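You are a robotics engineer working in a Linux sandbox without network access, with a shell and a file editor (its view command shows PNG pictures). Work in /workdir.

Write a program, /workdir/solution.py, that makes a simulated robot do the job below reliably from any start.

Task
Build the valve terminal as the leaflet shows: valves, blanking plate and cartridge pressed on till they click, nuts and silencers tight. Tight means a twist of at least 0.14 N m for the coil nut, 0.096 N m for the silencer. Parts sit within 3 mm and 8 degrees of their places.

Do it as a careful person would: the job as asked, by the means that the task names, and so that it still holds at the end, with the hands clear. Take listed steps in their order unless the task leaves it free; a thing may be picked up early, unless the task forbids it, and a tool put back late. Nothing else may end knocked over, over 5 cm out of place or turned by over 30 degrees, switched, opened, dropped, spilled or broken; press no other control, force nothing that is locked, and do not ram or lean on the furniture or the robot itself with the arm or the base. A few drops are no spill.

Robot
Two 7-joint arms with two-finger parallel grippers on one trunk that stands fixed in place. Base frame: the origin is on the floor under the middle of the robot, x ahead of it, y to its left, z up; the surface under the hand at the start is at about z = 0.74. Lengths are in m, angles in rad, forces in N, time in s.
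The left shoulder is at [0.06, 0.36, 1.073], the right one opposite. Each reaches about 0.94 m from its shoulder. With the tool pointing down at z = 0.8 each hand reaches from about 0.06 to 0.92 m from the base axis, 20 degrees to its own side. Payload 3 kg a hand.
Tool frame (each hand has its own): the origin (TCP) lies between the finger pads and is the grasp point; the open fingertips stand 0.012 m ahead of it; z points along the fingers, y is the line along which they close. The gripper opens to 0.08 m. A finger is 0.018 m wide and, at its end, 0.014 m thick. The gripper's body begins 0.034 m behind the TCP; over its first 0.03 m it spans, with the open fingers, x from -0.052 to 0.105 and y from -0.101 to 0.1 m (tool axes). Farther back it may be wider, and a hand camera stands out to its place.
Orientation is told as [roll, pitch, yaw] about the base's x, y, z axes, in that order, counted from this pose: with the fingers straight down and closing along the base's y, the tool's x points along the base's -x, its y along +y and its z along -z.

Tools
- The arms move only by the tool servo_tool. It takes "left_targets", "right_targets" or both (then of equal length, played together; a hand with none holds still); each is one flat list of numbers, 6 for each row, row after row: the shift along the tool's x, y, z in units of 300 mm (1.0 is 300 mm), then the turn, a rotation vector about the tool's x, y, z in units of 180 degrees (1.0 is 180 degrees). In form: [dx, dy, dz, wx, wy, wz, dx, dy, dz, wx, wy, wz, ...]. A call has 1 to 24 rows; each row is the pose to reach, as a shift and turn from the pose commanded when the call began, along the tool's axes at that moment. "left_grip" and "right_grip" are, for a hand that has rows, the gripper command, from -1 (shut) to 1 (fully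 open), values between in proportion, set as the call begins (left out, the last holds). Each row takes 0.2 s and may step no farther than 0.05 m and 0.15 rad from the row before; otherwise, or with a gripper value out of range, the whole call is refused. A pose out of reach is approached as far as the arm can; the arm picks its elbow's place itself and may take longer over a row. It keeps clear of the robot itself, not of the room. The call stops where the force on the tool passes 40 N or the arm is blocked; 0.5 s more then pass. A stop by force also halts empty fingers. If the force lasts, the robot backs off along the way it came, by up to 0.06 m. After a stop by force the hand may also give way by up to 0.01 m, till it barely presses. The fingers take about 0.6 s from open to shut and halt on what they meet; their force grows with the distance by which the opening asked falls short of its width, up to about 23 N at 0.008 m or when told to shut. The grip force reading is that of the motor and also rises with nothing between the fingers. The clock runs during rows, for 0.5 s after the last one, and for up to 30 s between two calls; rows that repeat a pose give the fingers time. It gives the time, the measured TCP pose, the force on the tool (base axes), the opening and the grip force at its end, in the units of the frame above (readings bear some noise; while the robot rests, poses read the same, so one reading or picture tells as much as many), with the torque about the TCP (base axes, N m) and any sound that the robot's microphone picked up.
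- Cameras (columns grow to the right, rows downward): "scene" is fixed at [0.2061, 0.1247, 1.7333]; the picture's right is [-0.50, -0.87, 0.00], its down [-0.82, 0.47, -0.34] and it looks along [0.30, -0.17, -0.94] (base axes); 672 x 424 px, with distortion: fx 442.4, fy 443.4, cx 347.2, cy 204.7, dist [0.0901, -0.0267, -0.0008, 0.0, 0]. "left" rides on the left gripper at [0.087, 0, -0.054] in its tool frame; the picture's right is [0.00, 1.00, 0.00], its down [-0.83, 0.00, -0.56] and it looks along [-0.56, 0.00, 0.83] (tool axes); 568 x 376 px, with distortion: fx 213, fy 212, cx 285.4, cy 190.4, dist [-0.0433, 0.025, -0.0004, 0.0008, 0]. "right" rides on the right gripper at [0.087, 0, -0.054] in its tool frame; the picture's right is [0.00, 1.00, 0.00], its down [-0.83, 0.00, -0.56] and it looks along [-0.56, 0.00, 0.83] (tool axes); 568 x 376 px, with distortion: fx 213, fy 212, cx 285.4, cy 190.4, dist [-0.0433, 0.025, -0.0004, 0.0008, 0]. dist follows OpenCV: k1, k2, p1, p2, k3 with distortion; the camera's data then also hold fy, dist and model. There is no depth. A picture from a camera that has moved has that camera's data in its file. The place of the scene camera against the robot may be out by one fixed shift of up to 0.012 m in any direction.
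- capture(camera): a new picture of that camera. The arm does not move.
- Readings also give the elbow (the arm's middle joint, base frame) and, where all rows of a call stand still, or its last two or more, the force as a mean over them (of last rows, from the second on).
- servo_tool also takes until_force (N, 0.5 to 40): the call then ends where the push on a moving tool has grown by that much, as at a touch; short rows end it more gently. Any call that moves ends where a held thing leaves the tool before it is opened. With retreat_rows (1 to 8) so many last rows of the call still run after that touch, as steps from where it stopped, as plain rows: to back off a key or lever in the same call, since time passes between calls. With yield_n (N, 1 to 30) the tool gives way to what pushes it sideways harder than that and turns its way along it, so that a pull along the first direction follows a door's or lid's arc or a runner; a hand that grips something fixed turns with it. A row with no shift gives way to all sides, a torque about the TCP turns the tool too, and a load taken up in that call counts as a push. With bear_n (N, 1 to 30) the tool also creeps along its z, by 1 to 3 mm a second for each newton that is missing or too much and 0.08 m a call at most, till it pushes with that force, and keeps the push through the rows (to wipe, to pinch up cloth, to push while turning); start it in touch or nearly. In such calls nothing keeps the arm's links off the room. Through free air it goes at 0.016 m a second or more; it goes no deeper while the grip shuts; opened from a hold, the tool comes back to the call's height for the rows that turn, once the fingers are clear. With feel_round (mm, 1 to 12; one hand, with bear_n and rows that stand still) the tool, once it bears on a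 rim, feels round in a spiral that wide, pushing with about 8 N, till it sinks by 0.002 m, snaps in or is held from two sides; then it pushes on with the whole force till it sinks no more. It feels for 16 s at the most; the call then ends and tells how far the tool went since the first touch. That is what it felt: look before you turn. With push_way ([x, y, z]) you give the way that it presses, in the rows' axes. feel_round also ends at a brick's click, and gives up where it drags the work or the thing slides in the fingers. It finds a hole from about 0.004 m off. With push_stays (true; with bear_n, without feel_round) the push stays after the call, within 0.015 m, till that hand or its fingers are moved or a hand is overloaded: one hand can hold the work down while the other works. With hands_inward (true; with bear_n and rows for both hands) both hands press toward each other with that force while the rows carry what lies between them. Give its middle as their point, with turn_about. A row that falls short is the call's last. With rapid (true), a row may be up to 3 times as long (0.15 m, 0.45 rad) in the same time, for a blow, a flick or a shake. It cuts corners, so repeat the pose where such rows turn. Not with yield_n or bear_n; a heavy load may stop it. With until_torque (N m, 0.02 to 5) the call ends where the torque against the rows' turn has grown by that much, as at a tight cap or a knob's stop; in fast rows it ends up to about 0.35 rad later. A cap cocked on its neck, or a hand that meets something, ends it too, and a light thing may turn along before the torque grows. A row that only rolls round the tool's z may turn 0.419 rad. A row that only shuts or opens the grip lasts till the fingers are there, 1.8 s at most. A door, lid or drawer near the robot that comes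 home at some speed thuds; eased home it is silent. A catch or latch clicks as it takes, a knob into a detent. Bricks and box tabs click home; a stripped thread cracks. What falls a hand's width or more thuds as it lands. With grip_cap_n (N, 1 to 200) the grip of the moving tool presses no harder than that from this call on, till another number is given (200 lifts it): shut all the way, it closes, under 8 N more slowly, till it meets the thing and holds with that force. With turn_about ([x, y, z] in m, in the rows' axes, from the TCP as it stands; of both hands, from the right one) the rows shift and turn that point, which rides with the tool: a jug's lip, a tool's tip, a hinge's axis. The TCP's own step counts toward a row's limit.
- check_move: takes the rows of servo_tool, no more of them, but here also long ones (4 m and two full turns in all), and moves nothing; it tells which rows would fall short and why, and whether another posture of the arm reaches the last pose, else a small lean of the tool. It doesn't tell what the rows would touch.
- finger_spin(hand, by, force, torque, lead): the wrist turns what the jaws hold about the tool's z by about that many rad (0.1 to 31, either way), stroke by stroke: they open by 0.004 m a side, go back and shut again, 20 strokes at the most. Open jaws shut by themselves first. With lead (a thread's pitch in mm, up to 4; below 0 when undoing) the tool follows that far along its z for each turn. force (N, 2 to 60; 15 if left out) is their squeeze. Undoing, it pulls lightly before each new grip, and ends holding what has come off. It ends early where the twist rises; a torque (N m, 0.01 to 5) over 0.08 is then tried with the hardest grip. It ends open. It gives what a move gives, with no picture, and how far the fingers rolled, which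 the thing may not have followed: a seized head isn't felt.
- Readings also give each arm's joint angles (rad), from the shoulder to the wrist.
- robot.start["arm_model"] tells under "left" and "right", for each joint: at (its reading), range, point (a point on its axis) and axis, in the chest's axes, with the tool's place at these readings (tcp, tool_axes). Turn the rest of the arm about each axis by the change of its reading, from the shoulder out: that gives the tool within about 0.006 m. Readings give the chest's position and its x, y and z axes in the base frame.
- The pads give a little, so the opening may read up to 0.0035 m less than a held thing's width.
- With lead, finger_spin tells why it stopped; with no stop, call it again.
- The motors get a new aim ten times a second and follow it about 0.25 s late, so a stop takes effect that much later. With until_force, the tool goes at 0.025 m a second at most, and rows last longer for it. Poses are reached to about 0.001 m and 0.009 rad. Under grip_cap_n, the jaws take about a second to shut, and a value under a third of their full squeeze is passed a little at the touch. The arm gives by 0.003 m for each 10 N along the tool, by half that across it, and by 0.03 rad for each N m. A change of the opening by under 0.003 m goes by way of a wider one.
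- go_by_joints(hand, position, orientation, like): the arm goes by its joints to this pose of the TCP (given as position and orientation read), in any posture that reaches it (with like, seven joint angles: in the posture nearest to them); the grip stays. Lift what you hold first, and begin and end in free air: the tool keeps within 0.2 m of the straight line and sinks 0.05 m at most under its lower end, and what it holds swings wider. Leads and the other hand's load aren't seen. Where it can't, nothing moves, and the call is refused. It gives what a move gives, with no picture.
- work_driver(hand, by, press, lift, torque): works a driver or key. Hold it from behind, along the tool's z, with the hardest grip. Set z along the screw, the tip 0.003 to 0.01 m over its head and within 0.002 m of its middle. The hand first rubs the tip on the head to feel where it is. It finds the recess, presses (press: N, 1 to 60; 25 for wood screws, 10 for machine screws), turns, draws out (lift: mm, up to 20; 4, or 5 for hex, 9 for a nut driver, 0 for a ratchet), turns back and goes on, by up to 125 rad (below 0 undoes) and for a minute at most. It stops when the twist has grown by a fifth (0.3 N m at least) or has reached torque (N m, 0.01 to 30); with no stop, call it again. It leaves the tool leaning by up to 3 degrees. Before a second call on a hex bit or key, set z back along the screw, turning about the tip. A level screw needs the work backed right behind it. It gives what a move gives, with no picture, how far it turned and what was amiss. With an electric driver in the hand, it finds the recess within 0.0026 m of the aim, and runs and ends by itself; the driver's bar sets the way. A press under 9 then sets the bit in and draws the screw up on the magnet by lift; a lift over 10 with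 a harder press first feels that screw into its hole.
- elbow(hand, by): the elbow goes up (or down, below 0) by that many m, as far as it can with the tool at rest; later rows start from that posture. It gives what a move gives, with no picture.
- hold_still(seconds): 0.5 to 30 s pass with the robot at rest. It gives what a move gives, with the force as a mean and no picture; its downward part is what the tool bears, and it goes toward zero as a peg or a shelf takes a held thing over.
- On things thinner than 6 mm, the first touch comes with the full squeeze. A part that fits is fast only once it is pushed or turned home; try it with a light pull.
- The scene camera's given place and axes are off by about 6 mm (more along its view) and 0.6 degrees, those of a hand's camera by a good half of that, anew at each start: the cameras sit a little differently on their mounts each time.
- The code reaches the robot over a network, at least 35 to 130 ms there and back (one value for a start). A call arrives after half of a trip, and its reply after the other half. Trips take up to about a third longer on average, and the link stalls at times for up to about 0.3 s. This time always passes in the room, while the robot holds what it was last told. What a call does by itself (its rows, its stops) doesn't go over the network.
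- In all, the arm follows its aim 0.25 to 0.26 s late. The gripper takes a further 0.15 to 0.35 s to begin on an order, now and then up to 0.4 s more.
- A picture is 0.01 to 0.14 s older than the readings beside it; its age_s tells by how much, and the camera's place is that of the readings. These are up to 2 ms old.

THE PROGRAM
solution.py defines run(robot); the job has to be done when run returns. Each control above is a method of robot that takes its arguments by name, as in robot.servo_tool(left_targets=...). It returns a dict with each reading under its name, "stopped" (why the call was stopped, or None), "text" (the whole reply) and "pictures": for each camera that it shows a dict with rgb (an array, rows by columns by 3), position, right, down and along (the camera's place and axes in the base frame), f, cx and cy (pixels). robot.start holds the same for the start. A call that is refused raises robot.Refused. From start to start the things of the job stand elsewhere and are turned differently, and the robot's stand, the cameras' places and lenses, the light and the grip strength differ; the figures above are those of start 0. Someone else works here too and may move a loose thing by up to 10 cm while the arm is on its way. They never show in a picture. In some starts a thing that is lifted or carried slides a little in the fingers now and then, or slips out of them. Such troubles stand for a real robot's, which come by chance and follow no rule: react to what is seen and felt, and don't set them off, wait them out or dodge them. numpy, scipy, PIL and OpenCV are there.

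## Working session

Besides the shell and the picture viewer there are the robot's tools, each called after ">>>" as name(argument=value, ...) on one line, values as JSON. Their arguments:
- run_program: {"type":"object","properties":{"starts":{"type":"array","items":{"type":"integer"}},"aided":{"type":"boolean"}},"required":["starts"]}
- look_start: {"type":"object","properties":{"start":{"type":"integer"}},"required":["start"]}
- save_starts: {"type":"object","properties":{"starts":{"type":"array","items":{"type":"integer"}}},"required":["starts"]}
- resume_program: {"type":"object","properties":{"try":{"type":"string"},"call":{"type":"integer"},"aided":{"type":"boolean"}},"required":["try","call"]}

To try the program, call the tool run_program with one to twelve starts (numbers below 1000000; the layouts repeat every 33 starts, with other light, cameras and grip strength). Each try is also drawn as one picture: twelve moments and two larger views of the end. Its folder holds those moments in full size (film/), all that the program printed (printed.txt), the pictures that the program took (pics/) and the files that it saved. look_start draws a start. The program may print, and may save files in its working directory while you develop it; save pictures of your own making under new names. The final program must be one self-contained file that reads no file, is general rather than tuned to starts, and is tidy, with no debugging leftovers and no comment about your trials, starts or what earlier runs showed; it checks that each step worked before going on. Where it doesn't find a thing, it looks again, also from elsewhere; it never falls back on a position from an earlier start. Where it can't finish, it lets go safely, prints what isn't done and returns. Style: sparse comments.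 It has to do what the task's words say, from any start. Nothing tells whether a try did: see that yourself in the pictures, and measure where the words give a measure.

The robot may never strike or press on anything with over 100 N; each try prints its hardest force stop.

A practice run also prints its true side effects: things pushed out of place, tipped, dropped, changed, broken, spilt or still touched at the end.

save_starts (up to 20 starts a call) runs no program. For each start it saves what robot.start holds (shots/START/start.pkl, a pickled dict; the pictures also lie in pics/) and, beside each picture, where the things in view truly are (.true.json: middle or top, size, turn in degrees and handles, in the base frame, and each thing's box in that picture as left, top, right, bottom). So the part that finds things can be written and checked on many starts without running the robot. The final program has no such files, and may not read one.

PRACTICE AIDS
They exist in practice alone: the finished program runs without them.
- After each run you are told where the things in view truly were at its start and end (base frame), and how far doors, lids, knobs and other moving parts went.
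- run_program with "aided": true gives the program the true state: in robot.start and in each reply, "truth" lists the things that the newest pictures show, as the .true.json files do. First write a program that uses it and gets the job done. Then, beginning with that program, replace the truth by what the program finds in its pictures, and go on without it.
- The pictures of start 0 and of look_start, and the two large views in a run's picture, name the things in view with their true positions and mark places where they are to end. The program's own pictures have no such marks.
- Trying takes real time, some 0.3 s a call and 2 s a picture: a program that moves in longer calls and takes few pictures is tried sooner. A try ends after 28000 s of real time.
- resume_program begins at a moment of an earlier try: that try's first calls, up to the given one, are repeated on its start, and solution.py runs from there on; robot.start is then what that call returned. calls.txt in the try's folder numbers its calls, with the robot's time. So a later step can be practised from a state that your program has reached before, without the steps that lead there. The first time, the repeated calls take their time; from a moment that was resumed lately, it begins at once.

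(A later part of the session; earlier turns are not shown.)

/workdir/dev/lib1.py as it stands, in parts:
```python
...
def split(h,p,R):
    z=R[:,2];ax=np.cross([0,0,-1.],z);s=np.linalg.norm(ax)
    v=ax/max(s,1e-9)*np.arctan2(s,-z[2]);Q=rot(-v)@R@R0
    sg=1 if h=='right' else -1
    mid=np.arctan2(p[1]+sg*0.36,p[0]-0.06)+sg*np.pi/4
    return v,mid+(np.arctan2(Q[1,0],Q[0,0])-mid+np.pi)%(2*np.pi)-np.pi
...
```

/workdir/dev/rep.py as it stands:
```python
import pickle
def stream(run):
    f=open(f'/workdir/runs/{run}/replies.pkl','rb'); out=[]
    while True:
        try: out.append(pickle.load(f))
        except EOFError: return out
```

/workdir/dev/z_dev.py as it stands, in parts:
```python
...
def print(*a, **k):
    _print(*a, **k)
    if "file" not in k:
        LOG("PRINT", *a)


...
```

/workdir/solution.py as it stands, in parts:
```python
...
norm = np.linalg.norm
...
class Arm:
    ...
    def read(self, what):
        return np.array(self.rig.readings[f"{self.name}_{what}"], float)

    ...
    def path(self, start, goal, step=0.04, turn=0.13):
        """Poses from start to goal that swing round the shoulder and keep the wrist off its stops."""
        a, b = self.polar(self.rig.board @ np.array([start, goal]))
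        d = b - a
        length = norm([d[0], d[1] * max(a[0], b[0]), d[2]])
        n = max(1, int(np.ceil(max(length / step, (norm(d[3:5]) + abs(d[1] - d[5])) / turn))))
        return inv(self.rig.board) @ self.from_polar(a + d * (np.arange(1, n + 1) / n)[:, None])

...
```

View /workdir/runs/037_start3016/film.png

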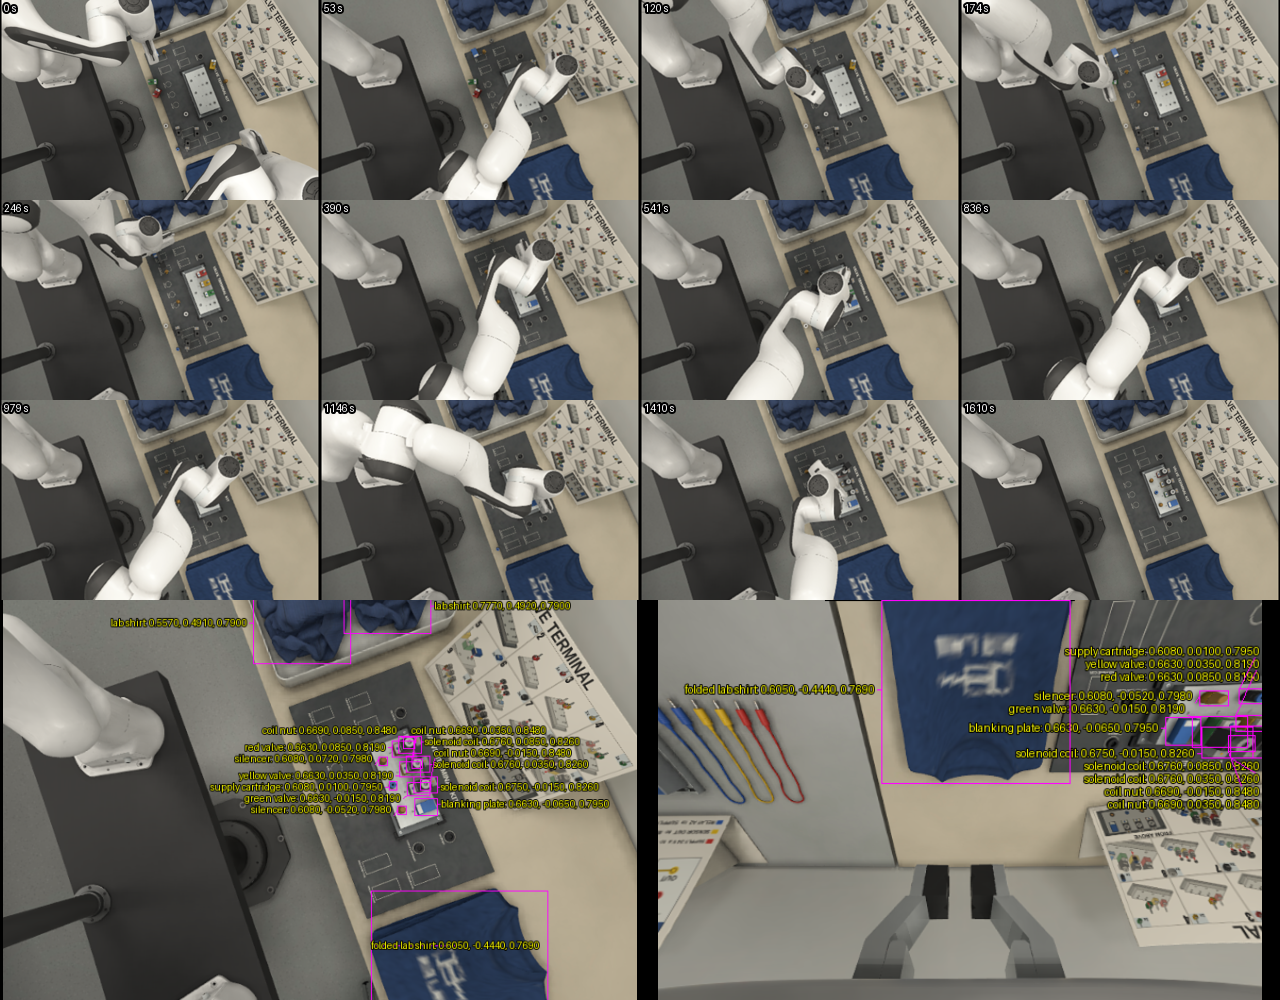

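>>> run_program(starts=[3003,3005,3007,3008,3010,3012,3015,3021,3027,3029,3032,3035], aided=false)

```text
start 3003: the program ran to its end; ended at 1217 s after 768 calls; force stops 0; side effects: none; picture: runs/038_start3003/film.png
truly, at the start (base frame, m): solenoid coil middle [0.425, -0.143, 0.76], turned 59.0 degrees; solenoid coil middle [0.544, -0.06, 0.764], turned -165.0 degrees; solenoid coil middle [0.646, -0.156, 0.764], turned -178.0 degrees; red valve middle [0.451, 0.047, 0.781], turned 138.0 degrees; yellow valve middle [0.486, 0.226, 0.781], turned 150.0 degrees; green valve middle [0.745, 0.002, 0.781], turned -89.0 degrees; coil nut middle [0.452, 0.153, 0.754], turned -134.0 degrees; coil nut middle [0.495, 0.107, 0.754], turned 41.0 degrees; coil nut middle [0.739, 0.13, 0.754], turned -66.0 degrees; blanking plate middle [0.691, 0.297, 0.755], turned -113.0 degrees; silencer middle [0.57, 0.162, 0.766], turned 8.0 degrees; silencer middle [0.77, -0.212, 0.766], turned 6.0 degrees; supply cartridge middle [0.497, -0.099, 0.763], turned 83.0 degrees; lab shirt middle [0.557, 0.491, 0.79]; wash basket middle [0.671, 0.485, 0.77], turned 90.0 degrees; valve manifold middle [0.641, 0.01, 0.77], turned -90.0 degrees
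truly, at the end (base frame, m): solenoid coil middle [0.675, -0.015, 0.826], turned -93.0 degrees; solenoid coil middle [0.676, 0.035, 0.826], turned -93.0 degrees; solenoid coil middle [0.676, 0.084, 0.826], turned -93.0 degrees; red valve middle [0.663, 0.085, 0.819], turned -92.0 degrees; yellow valve middle [0.663, 0.035, 0.819], turned -92.0 degrees; green valve middle [0.663, -0.015, 0.819], turned -92.0 degrees; coil nut middle [0.669, 0.085, 0.848], turned 81.0 degrees; coil nut middle [0.669, 0.035, 0.848], turned -53.0 degrees; coil nut middle [0.669, -0.015, 0.848], turned 9.0 degrees; blanking plate middle [0.663, -0.065, 0.795], turned -90.0 degrees; silencer middle [0.608, 0.072, 0.798], turned 45.0 degrees; silencer middle [0.608, -0.052, 0.798], turned 10.0 degrees; supply cartridge middle [0.608, 0.01, 0.795], turned 13.0 degrees; lab shirt middle [0.557, 0.491, 0.79]; folded lab shirt middle [0.605, -0.444, 0.769], turned -89.0 degrees; lab shirt middle [0.777, 0.492, 0.79]
Mishap: the fingers got no proper hold of the cartridge.
The valve terminal is built.

start 3005: the program ran to its end; ended at 1114 s after 681 calls; force stops 0; side effects: none; picture: runs/038_start3005/film.png
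truly, at the start (base frame, m): solenoid coil middle [0.449, -0.172, 0.764], turned 166.0 degrees; solenoid coil middle [0.33, -0.098, 0.762], turned -133.0 degrees; solenoid coil middle [0.534, -0.289, 0.764], turned -93.0 degrees; red valve middle [0.412, 0.083, 0.781], turned 98.0 degrees; yellow valve middle [0.38, -0.177, 0.781], turned -134.0 degrees; green valve middle [0.414, 0.024, 0.781], turned 5.0 degrees; coil nut middle [0.353, 0.073, 0.754], turned 142.0 degrees; coil nut middle [0.507, 0.116, 0.754], turned 156.0 degrees; coil nut middle [0.654, -0.164, 0.754], turned 84.0 degrees; blanking plate middle [0.587, 0.177, 0.756], turned 158.0 degrees; silencer middle [0.365, 0.158, 0.766], turned -86.0 degrees; silencer middle [0.654, -0.255, 0.766], turned -70.0 degrees; supply cartridge middle [0.665, -0.106, 0.763], turned -128.0 degrees; lab shirt middle [0.677, 0.391, 0.79]; wash basket middle [0.571, 0.385, 0.77], turned 90.0 degrees; lab shirt middle [0.457, 0.391, 0.79]
truly, at the end (base frame, m): solenoid coil middle [0.576, -0.066, 0.826], turned -93.0 degrees; solenoid coil middle [0.575, -0.115, 0.826], turned -92.0 degrees; solenoid coil middle [0.576, -0.015, 0.826], turned -92.0 degrees; red valve middle [0.563, -0.015, 0.819], turned -92.0 degrees; yellow valve middle [0.563, -0.065, 0.819], turned -92.0 degrees; green valve middle [0.563, -0.115, 0.819], turned -92.0 degrees; coil nut middle [0.569, -0.015, 0.848], turned 1.0 degrees; coil nut middle [0.569, -0.065, 0.848], turned 134.0 degrees; coil nut middle [0.569, -0.115, 0.848], turned -90.0 degrees; blanking plate middle [0.563, -0.165, 0.795], turned -90.0 degrees; silencer middle [0.508, -0.152, 0.798], turned 164.0 degrees; silencer middle [0.508, -0.028, 0.798], turned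 -53.0 degrees; supply cartridge middle [0.508, -0.09, 0.795], turned -175.0 degrees; lab shirt middle [0.677, 0.391, 0.79]; folded lab shirt middle [0.505, -0.544, 0.769], turned -89.0 degrees; wash basket middle [0.571, 0.385, 0.77], turned 90.0 degrees
Mishap: the coil slipped out of the fingers.
The valve terminal is built.

start 3007: the program ran to its end; ended at 1118 s after 667 calls; force stops 1, the hardest at 40 N; side effects: none; picture: runs/038_start3007/film.png
truly, at the start (base frame, m): solenoid coil middle [0.617, -0.023, 0.764], turned -176.0 degrees; solenoid coil middle [0.386, -0.191, 0.764], turned -116.0 degrees; solenoid coil middle [0.38, -0.274, 0.764], turned -123.0 degrees; red valve middle [0.395, -0.081, 0.781], turned 162.0 degrees; yellow valve middle [0.376, 0.019, 0.781], turned 96.0 degrees; green valve middle [0.296, -0.033, 0.781], turned 25.0 degrees; coil nut middle [0.316, -0.197, 0.754], turned -151.0 degrees; coil nut middle [0.441, 0.23, 0.754], turned -155.0 degrees; coil nut middle [0.524, -0.275, 0.754], turned 154.0 degrees; blanking plate middle [0.28, 0.156, 0.754], turned -80.0 degrees; silencer middle [0.301, 0.202, 0.766], turned -122.0 degrees; silencer middle [0.301, -0.284, 0.766], turned 83.0 degrees; supply cartridge middle [0.265, -0.116, 0.756], turned -115.0 degrees; lab shirt middle [0.627, 0.441, 0.79]; wash basket middle [0.521, 0.435, 0.77], turned 90.0 degrees; folded lab shirt middle [0.455, -0.494, 0.769], turned -89.0 degrees
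truly, at the end (base frame, m): solenoid coil middle [0.526, -0.015, 0.826], turned -92.0 degrees; solenoid coil middle [0.526, 0.035, 0.826], turned -93.0 degrees; solenoid coil middle [0.526, -0.066, 0.826], turned -92.0 degrees; red valve middle [0.513, 0.035, 0.819], turned -92.0 degrees; yellow valve middle [0.513, -0.015, 0.819], turned -92.0 degrees; green valve middle [0.513, -0.065, 0.819], turned -92.0 degrees; coil nut middle [0.519, -0.015, 0.848], turned -128.0 degrees; coil nut middle [0.519, -0.065, 0.848], turned -36.0 degrees; coil nut middle [0.519, 0.035, 0.848], turned 87.0 degrees; blanking plate middle [0.513, -0.115, 0.795], turned -90.0 degrees; silencer middle [0.458, -0.102, 0.798], turned 126.0 degrees; silencer middle [0.458, 0.022, 0.798], turned 173.0 degrees; supply cartridge middle [0.458, -0.04, 0.795], turned -50.0 degrees; lab shirt middle [0.627, 0.441, 0.79]; wash basket middle [0.521, 0.435, 0.77], turned 90.0 degrees; folded lab shirt middle [0.455, -0.494, 0.769], turned -89.0 degrees
The valve terminal is built.

start 3008: the program ran to its end; ended at 1292 s after 732 calls; force stops 0; side effects: none; picture: runs/038_start3008/film.png
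truly, at the start (base frame, m): solenoid coil middle [0.855, -0.313, 0.764], turned 143.0 degrees; solenoid coil middle [0.679, -0.326, 0.764], turned 40.0 degrees; solenoid coil middle [0.854, -0.088, 0.764], turned -134.0 degrees; red valve middle [0.585, -0.122, 0.781], turned -17.0 degrees; yellow valve middle [0.665, 0.203, 0.778], turned 152.0 degrees; green valve middle [0.85, 0.09, 0.781], turned 110.0 degrees; coil nut middle [0.773, 0.13, 0.754], turned 131.0 degrees; coil nut middle [0.528, 0.087, 0.746], turned 47.0 degrees; coil nut middle [0.563, -0.265, 0.754], turned 46.0 degrees; blanking plate middle [0.574, 0.025, 0.756], turned -94.0 degrees; silencer middle [0.833, 0.046, 0.766], turned -95.0 degrees; silencer middle [0.654, -0.196, 0.766], turned -54.0 degrees; supply cartridge middle [0.527, -0.179, 0.756], turned 74.0 degrees; folded lab shirt middle [0.705, -0.544, 0.769], turned -89.0 degrees; lab shirt middle [0.657, 0.391, 0.79]; folded lab shirt middle [0.722, -0.539, 0.749], turned -91.0 degrees
truly, at the end (base frame, m): solenoid coil middle [0.775, -0.116, 0.826], turned -94.0 degrees; solenoid coil middle [0.776, -0.066, 0.826], turned -93.0 degrees; solenoid coil middle [0.776, -0.015, 0.826], turned -93.0 degrees; red valve middle [0.763, -0.015, 0.819], turned -92.0 degrees; yellow valve middle [0.763, -0.065, 0.819], turned -92.0 degrees; green valve middle [0.763, -0.115, 0.819], turned -92.0 degrees; coil nut middle [0.769, -0.065, 0.848], turned 85.0 degrees; coil nut middle [0.769, -0.115, 0.848], turned -44.0 degrees; coil nut middle [0.769, -0.015, 0.848], turned -128.0 degrees; blanking plate middle [0.763, -0.165, 0.795], turned -91.0 degrees; silencer middle [0.708, -0.152, 0.798], turned 124.0 degrees; silencer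 middle [0.708, -0.028, 0.798], turned -104.0 degrees; supply cartridge middle [0.708, -0.09, 0.795], turned 77.0 degrees; lab shirt middle [0.657, 0.391, 0.79]; folded lab shirt middle [0.705, -0.544, 0.769], turned -89.0 degrees; folded lab shirt middle [0.722, -0.539, 0.749], turned -91.0 degrees
The valve terminal is built.

start 3010: the program ran to its end; ended at 1200 s after 735 calls; force stops 0; side effects: none; picture: runs/038_start3010/film.png
truly, at the start (base frame, m): solenoid coil middle [0.591, -0.313, 0.764], turned 137.0 degrees; solenoid coil middle [0.688, -0.097, 0.764], turned -68.0 degrees; solenoid coil middle [0.405, -0.305, 0.764], turned -129.0 degrees; red valve middle [0.403, 0.127, 0.781], turned -18.0 degrees; yellow valve middle [0.347, -0.136, 0.753], turned -3.0 degrees; green valve middle [0.438, -0.133, 0.781], turned 5.0 degrees; coil nut middle [0.504, 0.023, 0.754], turned 100.0 degrees; coil nut middle [0.495, -0.155, 0.754], turned 115.0 degrees; coil nut middle [0.705, 0.078, 0.754], turned 124.0 degrees; blanking plate middle [0.394, -0.206, 0.756], turned -132.0 degrees; silencer middle [0.622, 0.13, 0.766], turned 61.0 degrees; silencer middle [0.531, -0.264, 0.766], turned -52.0 degrees; supply cartridge middle [0.674, -0.318, 0.763], turned -175.0 degrees; folded lab shirt middle [0.555, -0.544, 0.769], turned -89.0 degrees; folded lab shirt middle [0.572, -0.539, 0.749], turned -91.0 degrees; valve manifold middle [0.591, -0.09, 0.77], turned -90.0 degrees
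truly, at the end (base frame, m): solenoid coil middle [0.626, -0.115, 0.826], turned -94.0 degrees; solenoid coil middle [0.626, -0.015, 0.826], turned -94.0 degrees; solenoid coil middle [0.626, -0.065, 0.826], turned -92.0 degrees; red valve middle [0.613, -0.015, 0.819], turned -92.0 degrees; yellow valve middle [0.613, -0.065, 0.819], turned -92.0 degrees; green valve middle [0.613, -0.115, 0.819], turned -92.0 degrees; coil nut middle [0.619, -0.065, 0.848], turned -69.0 degrees; coil nut middle [0.619, -0.015, 0.848], turned -11.0 degrees; coil nut middle [0.619, -0.115, 0.848], turned -51.0 degrees; blanking plate middle [0.613, -0.165, 0.795], turned -90.0 degrees; silencer middle [0.558, -0.151, 0.798], turned -59.0 degrees; silencer middle [0.558, -0.027, 0.798], turned -55.0 degrees; supply cartridge middle [0.558, -0.089, 0.795], turned -136.0 degrees; lab shirt middle [0.727, 0.392, 0.79]; lab shirt middle [0.507, 0.391, 0.79]; folded lab shirt middle [0.555, -0.544, 0.769], turned -89.0 degrees
Mishap: the left hand did not get through.
The valve terminal is built.

start 3012: the program ran to its end; ended at 1215 s after 712 calls; force stops 0; side effects: none; picture: runs/038_start3012/film.png
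truly, at the start (base frame, m): solenoid coil middle [0.528, -0.042, 0.761], turned 57.0 degrees; solenoid coil middle [0.522, -0.123, 0.76], turned 22.0 degrees; solenoid coil middle [0.843, -0.222, 0.764], turned 55.0 degrees; red valve middle [0.819, 0.219, 0.781], turned 78.0 degrees; yellow valve middle [0.839, 0.133, 0.781], turned -130.0 degrees; green valve middle [0.675, 0.228, 0.781], turned -34.0 degrees; coil nut middle [0.684, 0.305, 0.746], turned 117.0 degrees; coil nut middle [0.651, 0.089, 0.754], turned -91.0 degrees; coil nut middle [0.686, -0.144, 0.754], turned 102.0 degrees; blanking plate middle [0.565, 0.245, 0.756], turned -10.0 degrees; silencer middle [0.729, 0.178, 0.766], turned -55.0 degrees; silencer middle [0.563, 0.08, 0.766], turned -34.0 degrees; supply cartridge middle [0.776, -0.189, 0.763], turned 106.0 degrees; lab shirt middle [0.657, 0.491, 0.79]; wash basket middle [0.771, 0.485, 0.77], turned 90.0 degrees; valve manifold middle [0.741, 0.01, 0.77], turned -90.0 degrees
truly, at the end (base frame, m): solenoid coil middle [0.776, 0.084, 0.826], turned -93.0 degrees; solenoid coil middle [0.776, 0.034, 0.826], turned -91.0 degrees; solenoid coil middle [0.776, -0.015, 0.826], turned -89.0 degrees; red valve middle [0.763, 0.085, 0.819], turned -92.0 degrees; yellow valve middle [0.763, 0.035, 0.819], turned -92.0 degrees; green valve middle [0.763, -0.015, 0.819], turned -88.0 degrees; coil nut middle [0.769, -0.015, 0.848], turned 6.0 degrees; coil nut middle [0.769, 0.085, 0.848], turned -64.0 degrees; coil nut middle [0.769, 0.035, 0.848], turned 13.0 degrees; blanking plate middle [0.763, -0.065, 0.795], turned -90.0 degrees; silencer middle [0.708, -0.052, 0.798], turned -12.0 degrees; silencer middle [0.708, 0.072, 0.798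], turned -37.0 degrees; supply cartridge middle [0.708, 0.01, 0.795], turned 129.0 degrees; lab shirt middle [0.657, 0.491, 0.79]; folded lab shirt middle [0.705, -0.444, 0.769], turned -89.0 degrees; folded lab shirt middle [0.722, -0.439, 0.749], turned -91.0 degrees
Mishap: the blanking plate slipped out of the fingers.
The valve terminal is built.

start 3015: the program ran to its end; ended at 1169 s after 679 calls; force stops 0; side effects: none; picture: runs/038_start3015/film.png
truly, at the start (base frame, m): solenoid coil middle [0.539, 0.076, 0.764], turned -137.0 degrees; solenoid coil middle [0.729, -0.204, 0.764], turned 35.0 degrees; solenoid coil middle [0.647, -0.232, 0.764], turned 171.0 degrees; red valve middle [0.718, 0.264, 0.781], turned 7.0 degrees; yellow valve middle [0.429, 0.126, 0.778], turned 115.0 degrees; green valve middle [0.493, -0.073, 0.781], turned 137.0 degrees; coil nut middle [0.756, -0.025, 0.754], turned -17.0 degrees; coil nut middle [0.446, 0.231, 0.754], turned -134.0 degrees; coil nut middle [0.418, -0.074, 0.746], turned 25.0 degrees; blanking plate middle [0.752, 0.205, 0.756], turned -61.0 degrees; silencer middle [0.564, 0.308, 0.759], turned -112.0 degrees; silencer middle [0.45, -0.132, 0.766], turned -149.0 degrees; supply cartridge middle [0.467, 0.05, 0.763], turned -81.0 degrees; lab shirt middle [0.557, 0.491, 0.79]; wash basket middle [0.671, 0.485, 0.77], turned 90.0 degrees; lab shirt middle [0.777, 0.492, 0.79]
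truly, at the end (base frame, m): solenoid coil middle [0.676, 0.085, 0.826], turned -91.0 degrees; solenoid coil middle [0.675, -0.015, 0.826], turned -92.0 degrees; solenoid coil middle [0.676, 0.035, 0.826], turned -92.0 degrees; red valve middle [0.663, 0.085, 0.819], turned -92.0 degrees; yellow valve middle [0.663, 0.035, 0.819], turned -92.0 degrees; green valve middle [0.663, -0.015, 0.819], turned -92.0 degrees; coil nut middle [0.669, 0.085, 0.848], turned -75.0 degrees; coil nut middle [0.669, -0.015, 0.848], turned -56.0 degrees; coil nut middle [0.669, 0.035, 0.848], turned 45.0 degrees; blanking plate middle [0.663, -0.065, 0.795], turned -90.0 degrees; silencer middle [0.608, -0.052, 0.798], turned -74.0 degrees; silencer middle [0.608, 0.072, 0.798], turned 98.0 degrees; supply cartridge middle [0.608, 0.01, 0.795], turned -101.0 degrees; lab shirt middle [0.557, 0.491, 0.79]; folded lab shirt middle [0.605, -0.444, 0.769], turned -89.0 degrees; lab shirt middle [0.777, 0.492, 0.79]
Mishap: the silencer slipped out of the fingers.
Mishap: the silencer slipped out of the fingers.
The valve terminal is built.

start 3021: the program ran to its end; ended at 1178 s after 701 calls; force stops 0; side effects: none; picture: runs/038_start3021/film.png
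truly, at the start (base frame, m): solenoid coil middle [0.485, 0.056, 0.763], turned -135.0 degrees; solenoid coil middle [0.568, -0.175, 0.764], turned 133.0 degrees; solenoid coil middle [0.464, -0.081, 0.753], turned 85.0 degrees; red valve middle [0.529, 0.117, 0.781], turned -88.0 degrees; yellow valve middle [0.623, 0.141, 0.781], turned -169.0 degrees; green valve middle [0.699, 0.1, 0.781], turned -118.0 degrees; coil nut middle [0.773, 0.13, 0.754], turned 12.0 degrees; coil nut middle [0.721, 0.16, 0.754], turned 84.0 degrees; coil nut middle [0.637, 0.075, 0.754], turned 70.0 degrees; blanking plate middle [0.472, -0.007, 0.748], turned 167.0 degrees; silencer middle [0.593, -0.102, 0.766], turned 92.0 degrees; silencer middle [0.742, -0.321, 0.766], turned -166.0 degrees; supply cartridge middle [0.714, -0.286, 0.763], turned -73.0 degrees; lab shirt middle [0.607, 0.391, 0.79]; valve manifold middle [0.691, -0.09, 0.77], turned -90.0 degrees; valve kit board middle [0.656, -0.09, 0.748], turned -90.0 degrees
truly, at the end (base frame, m): solenoid coil middle [0.725, -0.065, 0.826], turned -92.0 degrees; solenoid coil middle [0.726, -0.016, 0.826], turned -93.0 degrees; solenoid coil middle [0.725, -0.116, 0.826], turned -94.0 degrees; red valve middle [0.713, -0.015, 0.819], turned -92.0 degrees; yellow valve middle [0.713, -0.065, 0.819], turned -92.0 degrees; green valve middle [0.713, -0.115, 0.819], turned -92.0 degrees; coil nut middle [0.719, -0.115, 0.848], turned -45.0 degrees; coil nut middle [0.719, -0.065, 0.848], turned 48.0 degrees; coil nut middle [0.719, -0.015, 0.848], turned -165.0 degrees; blanking plate middle [0.712, -0.165, 0.795], turned -90.0 degrees; silencer middle [0.658, -0.028, 0.798], turned 88.0 degrees; silencer middle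 [0.658, -0.152, 0.798], turned -96.0 degrees; supply cartridge middle [0.658, -0.09, 0.795], turned -56.0 degrees; lab shirt middle [0.607, 0.391, 0.79]; folded lab shirt middle [0.655, -0.544, 0.769], turned -89.0 degrees; folded lab shirt middle [0.672, -0.539, 0.749], turned -91.0 degrees
The valve terminal is built.

start 3027: the program ran to its end; ended at 1173 s after 744 calls; force stops 0; side effects: none; picture: runs/038_start3027/film.png
truly, at the start (base frame, m): solenoid coil middle [0.802, -0.289, 0.764], turned -55.0 degrees; solenoid coil middle [0.571, -0.269, 0.764], turned 11.0 degrees; solenoid coil middle [0.591, -0.02, 0.764], turned 61.0 degrees; red valve middle [0.5, 0.049, 0.781], turned -98.0 degrees; yellow valve middle [0.499, -0.159, 0.781], turned -149.0 degrees; green valve middle [0.689, 0.116, 0.781], turned 77.0 degrees; coil nut middle [0.779, -0.163, 0.754], turned -151.0 degrees; coil nut middle [0.734, -0.303, 0.754], turned -45.0 degrees; coil nut middle [0.486, 0.168, 0.751], turned 90.0 degrees; blanking plate middle [0.476, -0.038, 0.754], turned -53.0 degrees; silencer middle [0.468, -0.109, 0.759], turned -12.0 degrees; silencer middle [0.666, -0.279, 0.766], turned 130.0 degrees; supply cartridge middle [0.504, -0.265, 0.763], turned 149.0 degrees; valve manifold middle [0.691, -0.09, 0.77], turned -90.0 degrees; lab shirt middle [0.607, 0.391, 0.79]; valve kit board middle [0.656, -0.09, 0.748], turned -90.0 degrees
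truly, at the end (base frame, m): solenoid coil middle [0.726, -0.116, 0.826], turned -93.0 degrees; solenoid coil middle [0.727, -0.016, 0.826], turned -92.0 degrees; solenoid coil middle [0.726, -0.065, 0.826], turned -92.0 degrees; red valve middle [0.713, -0.015, 0.819], turned -92.0 degrees; yellow valve middle [0.713, -0.065, 0.819], turned -91.0 degrees; green valve middle [0.713, -0.115, 0.819], turned -92.0 degrees; coil nut middle [0.719, -0.065, 0.848], turned -115.0 degrees; coil nut middle [0.719, -0.015, 0.848], turned 112.0 degrees; coil nut middle [0.719, -0.115, 0.848], turned -29.0 degrees; blanking plate middle [0.713, -0.165, 0.795], turned -90.0 degrees; silencer middle [0.658, -0.028, 0.798], turned -86.0 degrees; silencer middle [0.658, -0.152, 0.798], turned 108.0 degrees; supply cartridge middle [0.658, -0.09, 0.795], turned 168.0 degrees; lab shirt middle [0.607, 0.391, 0.79]; folded lab shirt middle [0.655, -0.544, 0.769], turned -89.0 degrees; wash basket middle [0.721, 0.385, 0.77], turned 90.0 degrees
Mishap: the fingers got no proper hold of the coil nut.
The valve terminal is built.

start 3029: the program ran to its end; ended at 1202 s after 762 calls; force stops 0; side effects: none; picture: runs/038_start3029/film.png
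truly, at the start (base frame, m): solenoid coil middle [0.725, -0.252, 0.764], turned 172.0 degrees; solenoid coil middle [0.564, -0.136, 0.764], turned -85.0 degrees; solenoid coil middle [0.52, -0.006, 0.764], turned 164.0 degrees; red valve middle [0.527, 0.253, 0.778], turned 141.0 degrees; yellow valve middle [0.505, 0.127, 0.781], turned -164.0 degrees; green valve middle [0.657, 0.263, 0.775], turned 101.0 degrees; coil nut middle [0.574, 0.071, 0.754], turned -73.0 degrees; coil nut middle [0.492, -0.219, 0.754], turned 97.0 degrees; coil nut middle [0.467, 0.231, 0.746], turned 116.0 degrees; blanking plate middle [0.767, 0.19, 0.756], turned 107.0 degrees; silencer middle [0.79, 0.099, 0.766], turned -10.0 degrees; silencer middle [0.598, -0.273, 0.766], turned 170.0 degrees; supply cartridge middle [0.638, 0.107, 0.763], turned 4.0 degrees; lab shirt middle [0.607, 0.442, 0.789]; valve manifold middle [0.691, -0.04, 0.77], turned -90.0 degrees; valve kit board middle [0.656, -0.04, 0.748], turned -90.0 degrees
truly, at the end (base frame, m): solenoid coil middle [0.726, -0.065, 0.826], turned -92.0 degrees; solenoid coil middle [0.726, 0.035, 0.826], turned -93.0 degrees; solenoid coil middle [0.727, -0.015, 0.826], turned -94.0 degrees; red valve middle [0.713, 0.035, 0.819], turned -92.0 degrees; yellow valve middle [0.713, -0.015, 0.819], turned -92.0 degrees; green valve middle [0.713, -0.065, 0.819], turned -91.0 degrees; coil nut middle [0.719, -0.015, 0.848], turned 40.0 degrees; coil nut middle [0.719, 0.035, 0.848], turned -97.0 degrees; coil nut middle [0.719, -0.065, 0.848], turned 114.0 degrees; blanking plate middle [0.713, -0.115, 0.795], turned -90.0 degrees; silencer middle [0.658, -0.102, 0.798], turned -15.0 degrees; silencer middle [0.658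, 0.022, 0.798], turned -170.0 degrees; supply cartridge middle [0.658, -0.04, 0.795], turned -3.0 degrees; lab shirt middle [0.607, 0.442, 0.789]; folded lab shirt middle [0.655, -0.494, 0.769], turned -89.0 degrees; wash basket middle [0.721, 0.435, 0.77], turned 90.0 degrees
The valve terminal is built.

start 3032: the program ran to its end; ended at 1250 s after 768 calls; force stops 0; side effects: none; picture: runs/038_start3032/film.png
truly, at the start (base frame, m): solenoid coil middle [0.497, 0.138, 0.764], turned 102.0 degrees; solenoid coil middle [0.408, -0.273, 0.764], turned -130.0 degrees; solenoid coil middle [0.631, -0.249, 0.764], turned -52.0 degrees; red valve middle [0.642, 0.198, 0.781], turned -90.0 degrees; yellow valve middle [0.408, 0.182, 0.781], turned -27.0 degrees; green valve middle [0.705, 0.204, 0.781], turned 160.0 degrees; coil nut middle [0.365, -0.194, 0.746], turned -29.0 degrees; coil nut middle [0.505, 0.057, 0.754], turned -115.0 degrees; coil nut middle [0.406, -0.058, 0.754], turned 140.0 degrees; blanking plate middle [0.453, 0.248, 0.755], turned -10.0 degrees; silencer middle [0.364, -0.013, 0.759], turned -178.0 degrees; silencer middle [0.705, 0.076, 0.766], turned 5.0 degrees; supply cartridge middle [0.696, -0.08, 0.763], turned -116.0 degrees; valve manifold middle [0.591, -0.04, 0.77], turned -90.0 degrees; lab shirt middle [0.507, 0.441, 0.79]; valve kit board middle [0.556, -0.04, 0.748], turned -90.0 degrees
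truly, at the end (base frame, m): solenoid coil middle [0.626, -0.065, 0.826], turned -93.0 degrees; solenoid coil middle [0.626, 0.035, 0.826], turned -94.0 degrees; solenoid coil middle [0.626, -0.015, 0.826], turned -92.0 degrees; red valve middle [0.613, 0.035, 0.819], turned -92.0 degrees; yellow valve middle [0.613, -0.015, 0.819], turned -92.0 degrees; green valve middle [0.613, -0.065, 0.819], turned -92.0 degrees; coil nut middle [0.619, 0.035, 0.848], turned 176.0 degrees; coil nut middle [0.619, -0.065, 0.848], turned 81.0 degrees; coil nut middle [0.619, -0.015, 0.848], turned -53.0 degrees; blanking plate middle [0.613, -0.115, 0.795], turned -90.0 degrees; silencer middle [0.558, 0.022, 0.798], turned 40.0 degrees; silencer middle [0.558, -0.102, 0.798], turned 12.0 degrees; supply cartridge middle [0.558, -0.04, 0.795], turned 0.0 degrees; lab shirt middle [0.727, 0.441, 0.79]; lab shirt middle [0.507, 0.441, 0.79]; folded lab shirt middle [0.555, -0.494, 0.769], turned -89.0 degrees
Mishap: the blanking plate slipped out of the fingers.
Mishap: the coil slipped out of the fingers.
Mishap: the coil nut slipped out of the fingers.
The valve terminal is built.

start 3035: the program ran to its end; ended at 1428 s after 884 calls; force stops 0; side effects: none; picture: runs/038_start3035/film.png
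truly, at the start (base frame, m): solenoid coil middle [0.707, -0.156, 0.764], turned 80.0 degrees; solenoid coil middle [0.384, -0.327, 0.763], turned -33.0 degrees; solenoid coil middle [0.383, -0.11, 0.762], turned -116.0 degrees; red valve middle [0.409, -0.053, 0.781], turned 1.0 degrees; yellow valve middle [0.568, 0.102, 0.781], turned -28.0 degrees; green valve middle [0.425, 0.154, 0.778], turned -8.0 degrees; coil nut middle [0.671, 0.121, 0.754], turned 125.0 degrees; coil nut middle [0.366, -0.253, 0.746], turned -109.0 degrees; coil nut middle [0.684, -0.11, 0.754], turned 53.0 degrees; blanking plate middle [0.704, -0.215, 0.756], turned 166.0 degrees; silencer middle [0.504, -0.097, 0.766], turned -152.0 degrees; silencer middle [0.699, -0.366, 0.766], turned -132.0 degrees; supply cartridge middle [0.464, -0.239, 0.763], turned 87.0 degrees; valve manifold middle [0.591, -0.14, 0.77], turned -90.0 degrees; valve kit board middle [0.556, -0.14, 0.748], turned -90.0 degrees; lab shirt middle [0.507, 0.341, 0.79]
truly, at the end (base frame, m): solenoid coil middle [0.626, -0.065, 0.826], turned -94.0 degrees; solenoid coil middle [0.626, -0.165, 0.826], turned -93.0 degrees; solenoid coil middle [0.626, -0.116, 0.826], turned -95.0 degrees; red valve middle [0.613, -0.065, 0.819], turned -92.0 degrees; yellow valve middle [0.613, -0.115, 0.819], turned -92.0 degrees; green valve middle [0.613, -0.165, 0.819], turned -92.0 degrees; coil nut middle [0.619, -0.165, 0.848], turned -154.0 degrees; coil nut middle [0.619, -0.115, 0.848], turned 77.0 degrees; coil nut middle [0.619, -0.065, 0.848], turned 3.0 degrees; blanking plate middle [0.613, -0.215, 0.795], turned -90.0 degrees; silencer middle [0.558, -0.078, 0.798], turned -141.0 degrees; silencer middle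 [0.558, -0.202, 0.798], turned -165.0 degrees; supply cartridge middle [0.558, -0.14, 0.795], turned 171.0 degrees; lab shirt middle [0.727, 0.342, 0.79]; folded lab shirt middle [0.555, -0.594, 0.769], turned -89.0 degrees; lab shirt middle [0.507, 0.341, 0.79]
The valve terminal is built.
```

```bash
cd /workdir; cat > tmp/back.py <<'E'
import glob,os,re,numpy as np
exec(open('dev/rep.py').read())
rows=[]
for d in sorted(glob.glob('runs/03[2345]_*')):
    run=os.path.basename(d);S=stream(run)
    T=[(n,x[2].get('truth')) for n,x in enumerate(S) if n and isinstance(x[2],dict) and x[2].get('truth')]
    ends=[int(l.split()[0]) for l in open(d+'/log.txt') if ' tight True' in l][:3]
    for name,n0 in zip(('red valve','yellow valve','green valve'),ends):
        seq=[]
        for n,t in T:
            v=[a for a in t if a['name']==name]
            if n>n0 and v:
                u=[a for a in t if a['name']=='coil nut' and np.linalg.norm(np.array(a['centre'][:2])-v[0]['centre'][:2])<0.012]
                if u: seq.append((v[0]['yaw'],u[0]['yaw']-v[0]['yaw']))
        if len(seq)>1: rows.append((run,name,seq[0][0],seq[-1][0],(seq[-1][1]-seq[0][1]+180)%360-180))
print(len(rows),'nuts; change of nut against valve after tightening:',np.unique([r[4] for r in rows],return_counts=True))
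for r in rows:
    if r[3]>-90.5: print(r)
E
python3 tmp/back.py; cat runs/037_*/printed.txt runs/038_*/printed.txt | sed 's/the [a-z ]* slipped/X slipped/; s/hold of.*/hold/' | sort | uniq -c; grep -l slipped runs/03[78]_*/printed.txt | wc -l; cmp solution.py runs/038_start3035/solution.py && echo final-in-place
```

```text
89 nuts; change of nut against valve after tightening: (array([-3., -2., -1.,  0.,  1.]), array([ 8,  3,  3, 57, 18]))
('035_start2033', 'yellow valve', -89.0, -89.0, 0.0)
     17 Mishap: X slipped out of the fingers.
      1 Mishap: the coil came down on something.
      3 Mishap: the fingers got no proper hold
      1 Mishap: the left hand did not get through.
     24 The valve terminal is built.
8
final-in-place
```

```bash
cd /workdir; cat dev/t_total.py; python3 dev/t_total.py $(ls runs | grep '^03[345]_') | cut -c1-200
```

```text
import sys,re; sys.path.insert(0,'/workdir/dev')
from rep import stream
import numpy as np
out={'coil nut':[],'silencer':[]}
for run in sys.argv[1:]:
    S=stream(run); L=[l.split() for l in open(f'/workdir/runs/{run}/log.txt')]; raw=open(f'/workdir/runs/{run}/log.txt').read().splitlines()
    for w,l in zip(L,raw):
        if len(w)<3: continue
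        if w[2]=='plan': kind='coil nut' if 'coil nut' in l else 'silencer'
        if w[2]=='grip': f=float(w[5])
        if w[2]=='touch': t=int(w[0])
        if w[2]=='tight':
            n=int(w[0]); h='left' if 'left_targets' in S[n][1] else 'right'; p=np.array(S[n][2][h+'_position'])
            def near(i,test): return min((x for x in S[i][2]['truth'] if test(x['name'])),key=lambda x:np.linalg.norm((np.array(x['centre'])-p)[:2]))['yaw']
            a=near(t,lambda s:s==kind)-near(n+1,lambda s:s==kind)
            if kind=='coil nut': a-=near(t,lambda s:s.endswith('valve'))-near(n+1,lambda s:s.endswith('valve'))
            top=[float(x) for x in re.search(r'\[(.*)\]',l)[1].split()]
            out[kind].append((round(f),round((a+180)%360-180),round(100*np.mean(top[-3:])),int(w[4])))
for k,v in out.items():
    print(k)
    for f in sorted({x[0]//3*3 for x in v}): print(' grip',f,' '.join('%d°/%d(%d)'%x[1:] for x in v if x[0]//3*3==f))
coil nut
 grip 18 16°/19(37)
 grip 21 14°/17(37) 15°/17(40) 17°/17(55) 15°/18(34) 13°/18(27) 13°/17(33) 14°/18(33) 13°/17(28) 13°/19(28) 16°/18(35) 17°/18(37) 19°/19(35) 18°/20(29)
 grip 24 16°/19(22) 16°/19(21) 16°/19(19) 15°/16(50) 13°/17(28) 13°/18(33) 16°/21(26) 14°/22(15) 16°/19(23) 12°/17(28) 12°/16(33) 13°/19(27) 18°/18(38) 19°/17(39) 16°/21(26) 19°/20(29) 19°/23(26) 19°/
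 grip 27 17°/18(28) 18°/19(33) 17°/19(18) 21°/21(29) 15°/22(12) 21°/24(23) 21°/23(23) 20°/24(23) 18°/22(26) 20°/19(32) 19°/22(26)
 grip 30 18°/23(12) 18°/24(13) 19°/22(12) 16°/21(23) 15°/21(13) 17°/20(28) 19°/22(23)
 grip 33 18°/23(17) 18°/22(13) 17°/24(7) 17°/21(13) 20°/23(18) 22°/23(23) 21°/22(29)
 grip 36 20°/23(11) 19°/25(7) 20°/23(7) 18°/25(14) 18°/21(13) 22°/26(16) 19°/25(13) 17°/23(10)
 grip 39 21°/27(9) 20°/27(7) 18°/25(10) 20°/27(12) 20°/27(8) 19°/27(9) 18°/25(9) 22°/29(7) 21°/25(7)
 grip 42 20°/24(11) 20°/27(11) 19°/26(7)
silencer
 grip 21 -6°/16(17) -5°/16(12) -3°/16(18)
 grip 24 0°/18(8) -1°/20(7) 0°/17(21) 0°/16(16) -1°/18(13) 0°/17(7) 0°/16(7) 0°/17(9) -1°/18(7) 0°/16(15)
 grip 27 -1°/15(21) 0°/18(12) 0°/18(7) -1°/17(7) 1°/18(10) 0°/22(7) 0°/18(7) 1°/20(7)
 grip 30 -1°/17(9) 0°/22(7) 0°/19(7) 0°/17(7)
 grip 33 0°/18(10) 1°/18(8) -1°/19(7) 1°/22(7)
 grip 36 0°/22(7) 0°/25(7) 0°/17(16) 0°/19(9) 0°/21(7) 0°/20(7)
 grip 39 0°/22(7) -1°/25(7) 0°/16(8) 0°/22(7) 0°/28(7) 0°/23(7)
 grip 42 1°/22(7) 0°/26(7)
```

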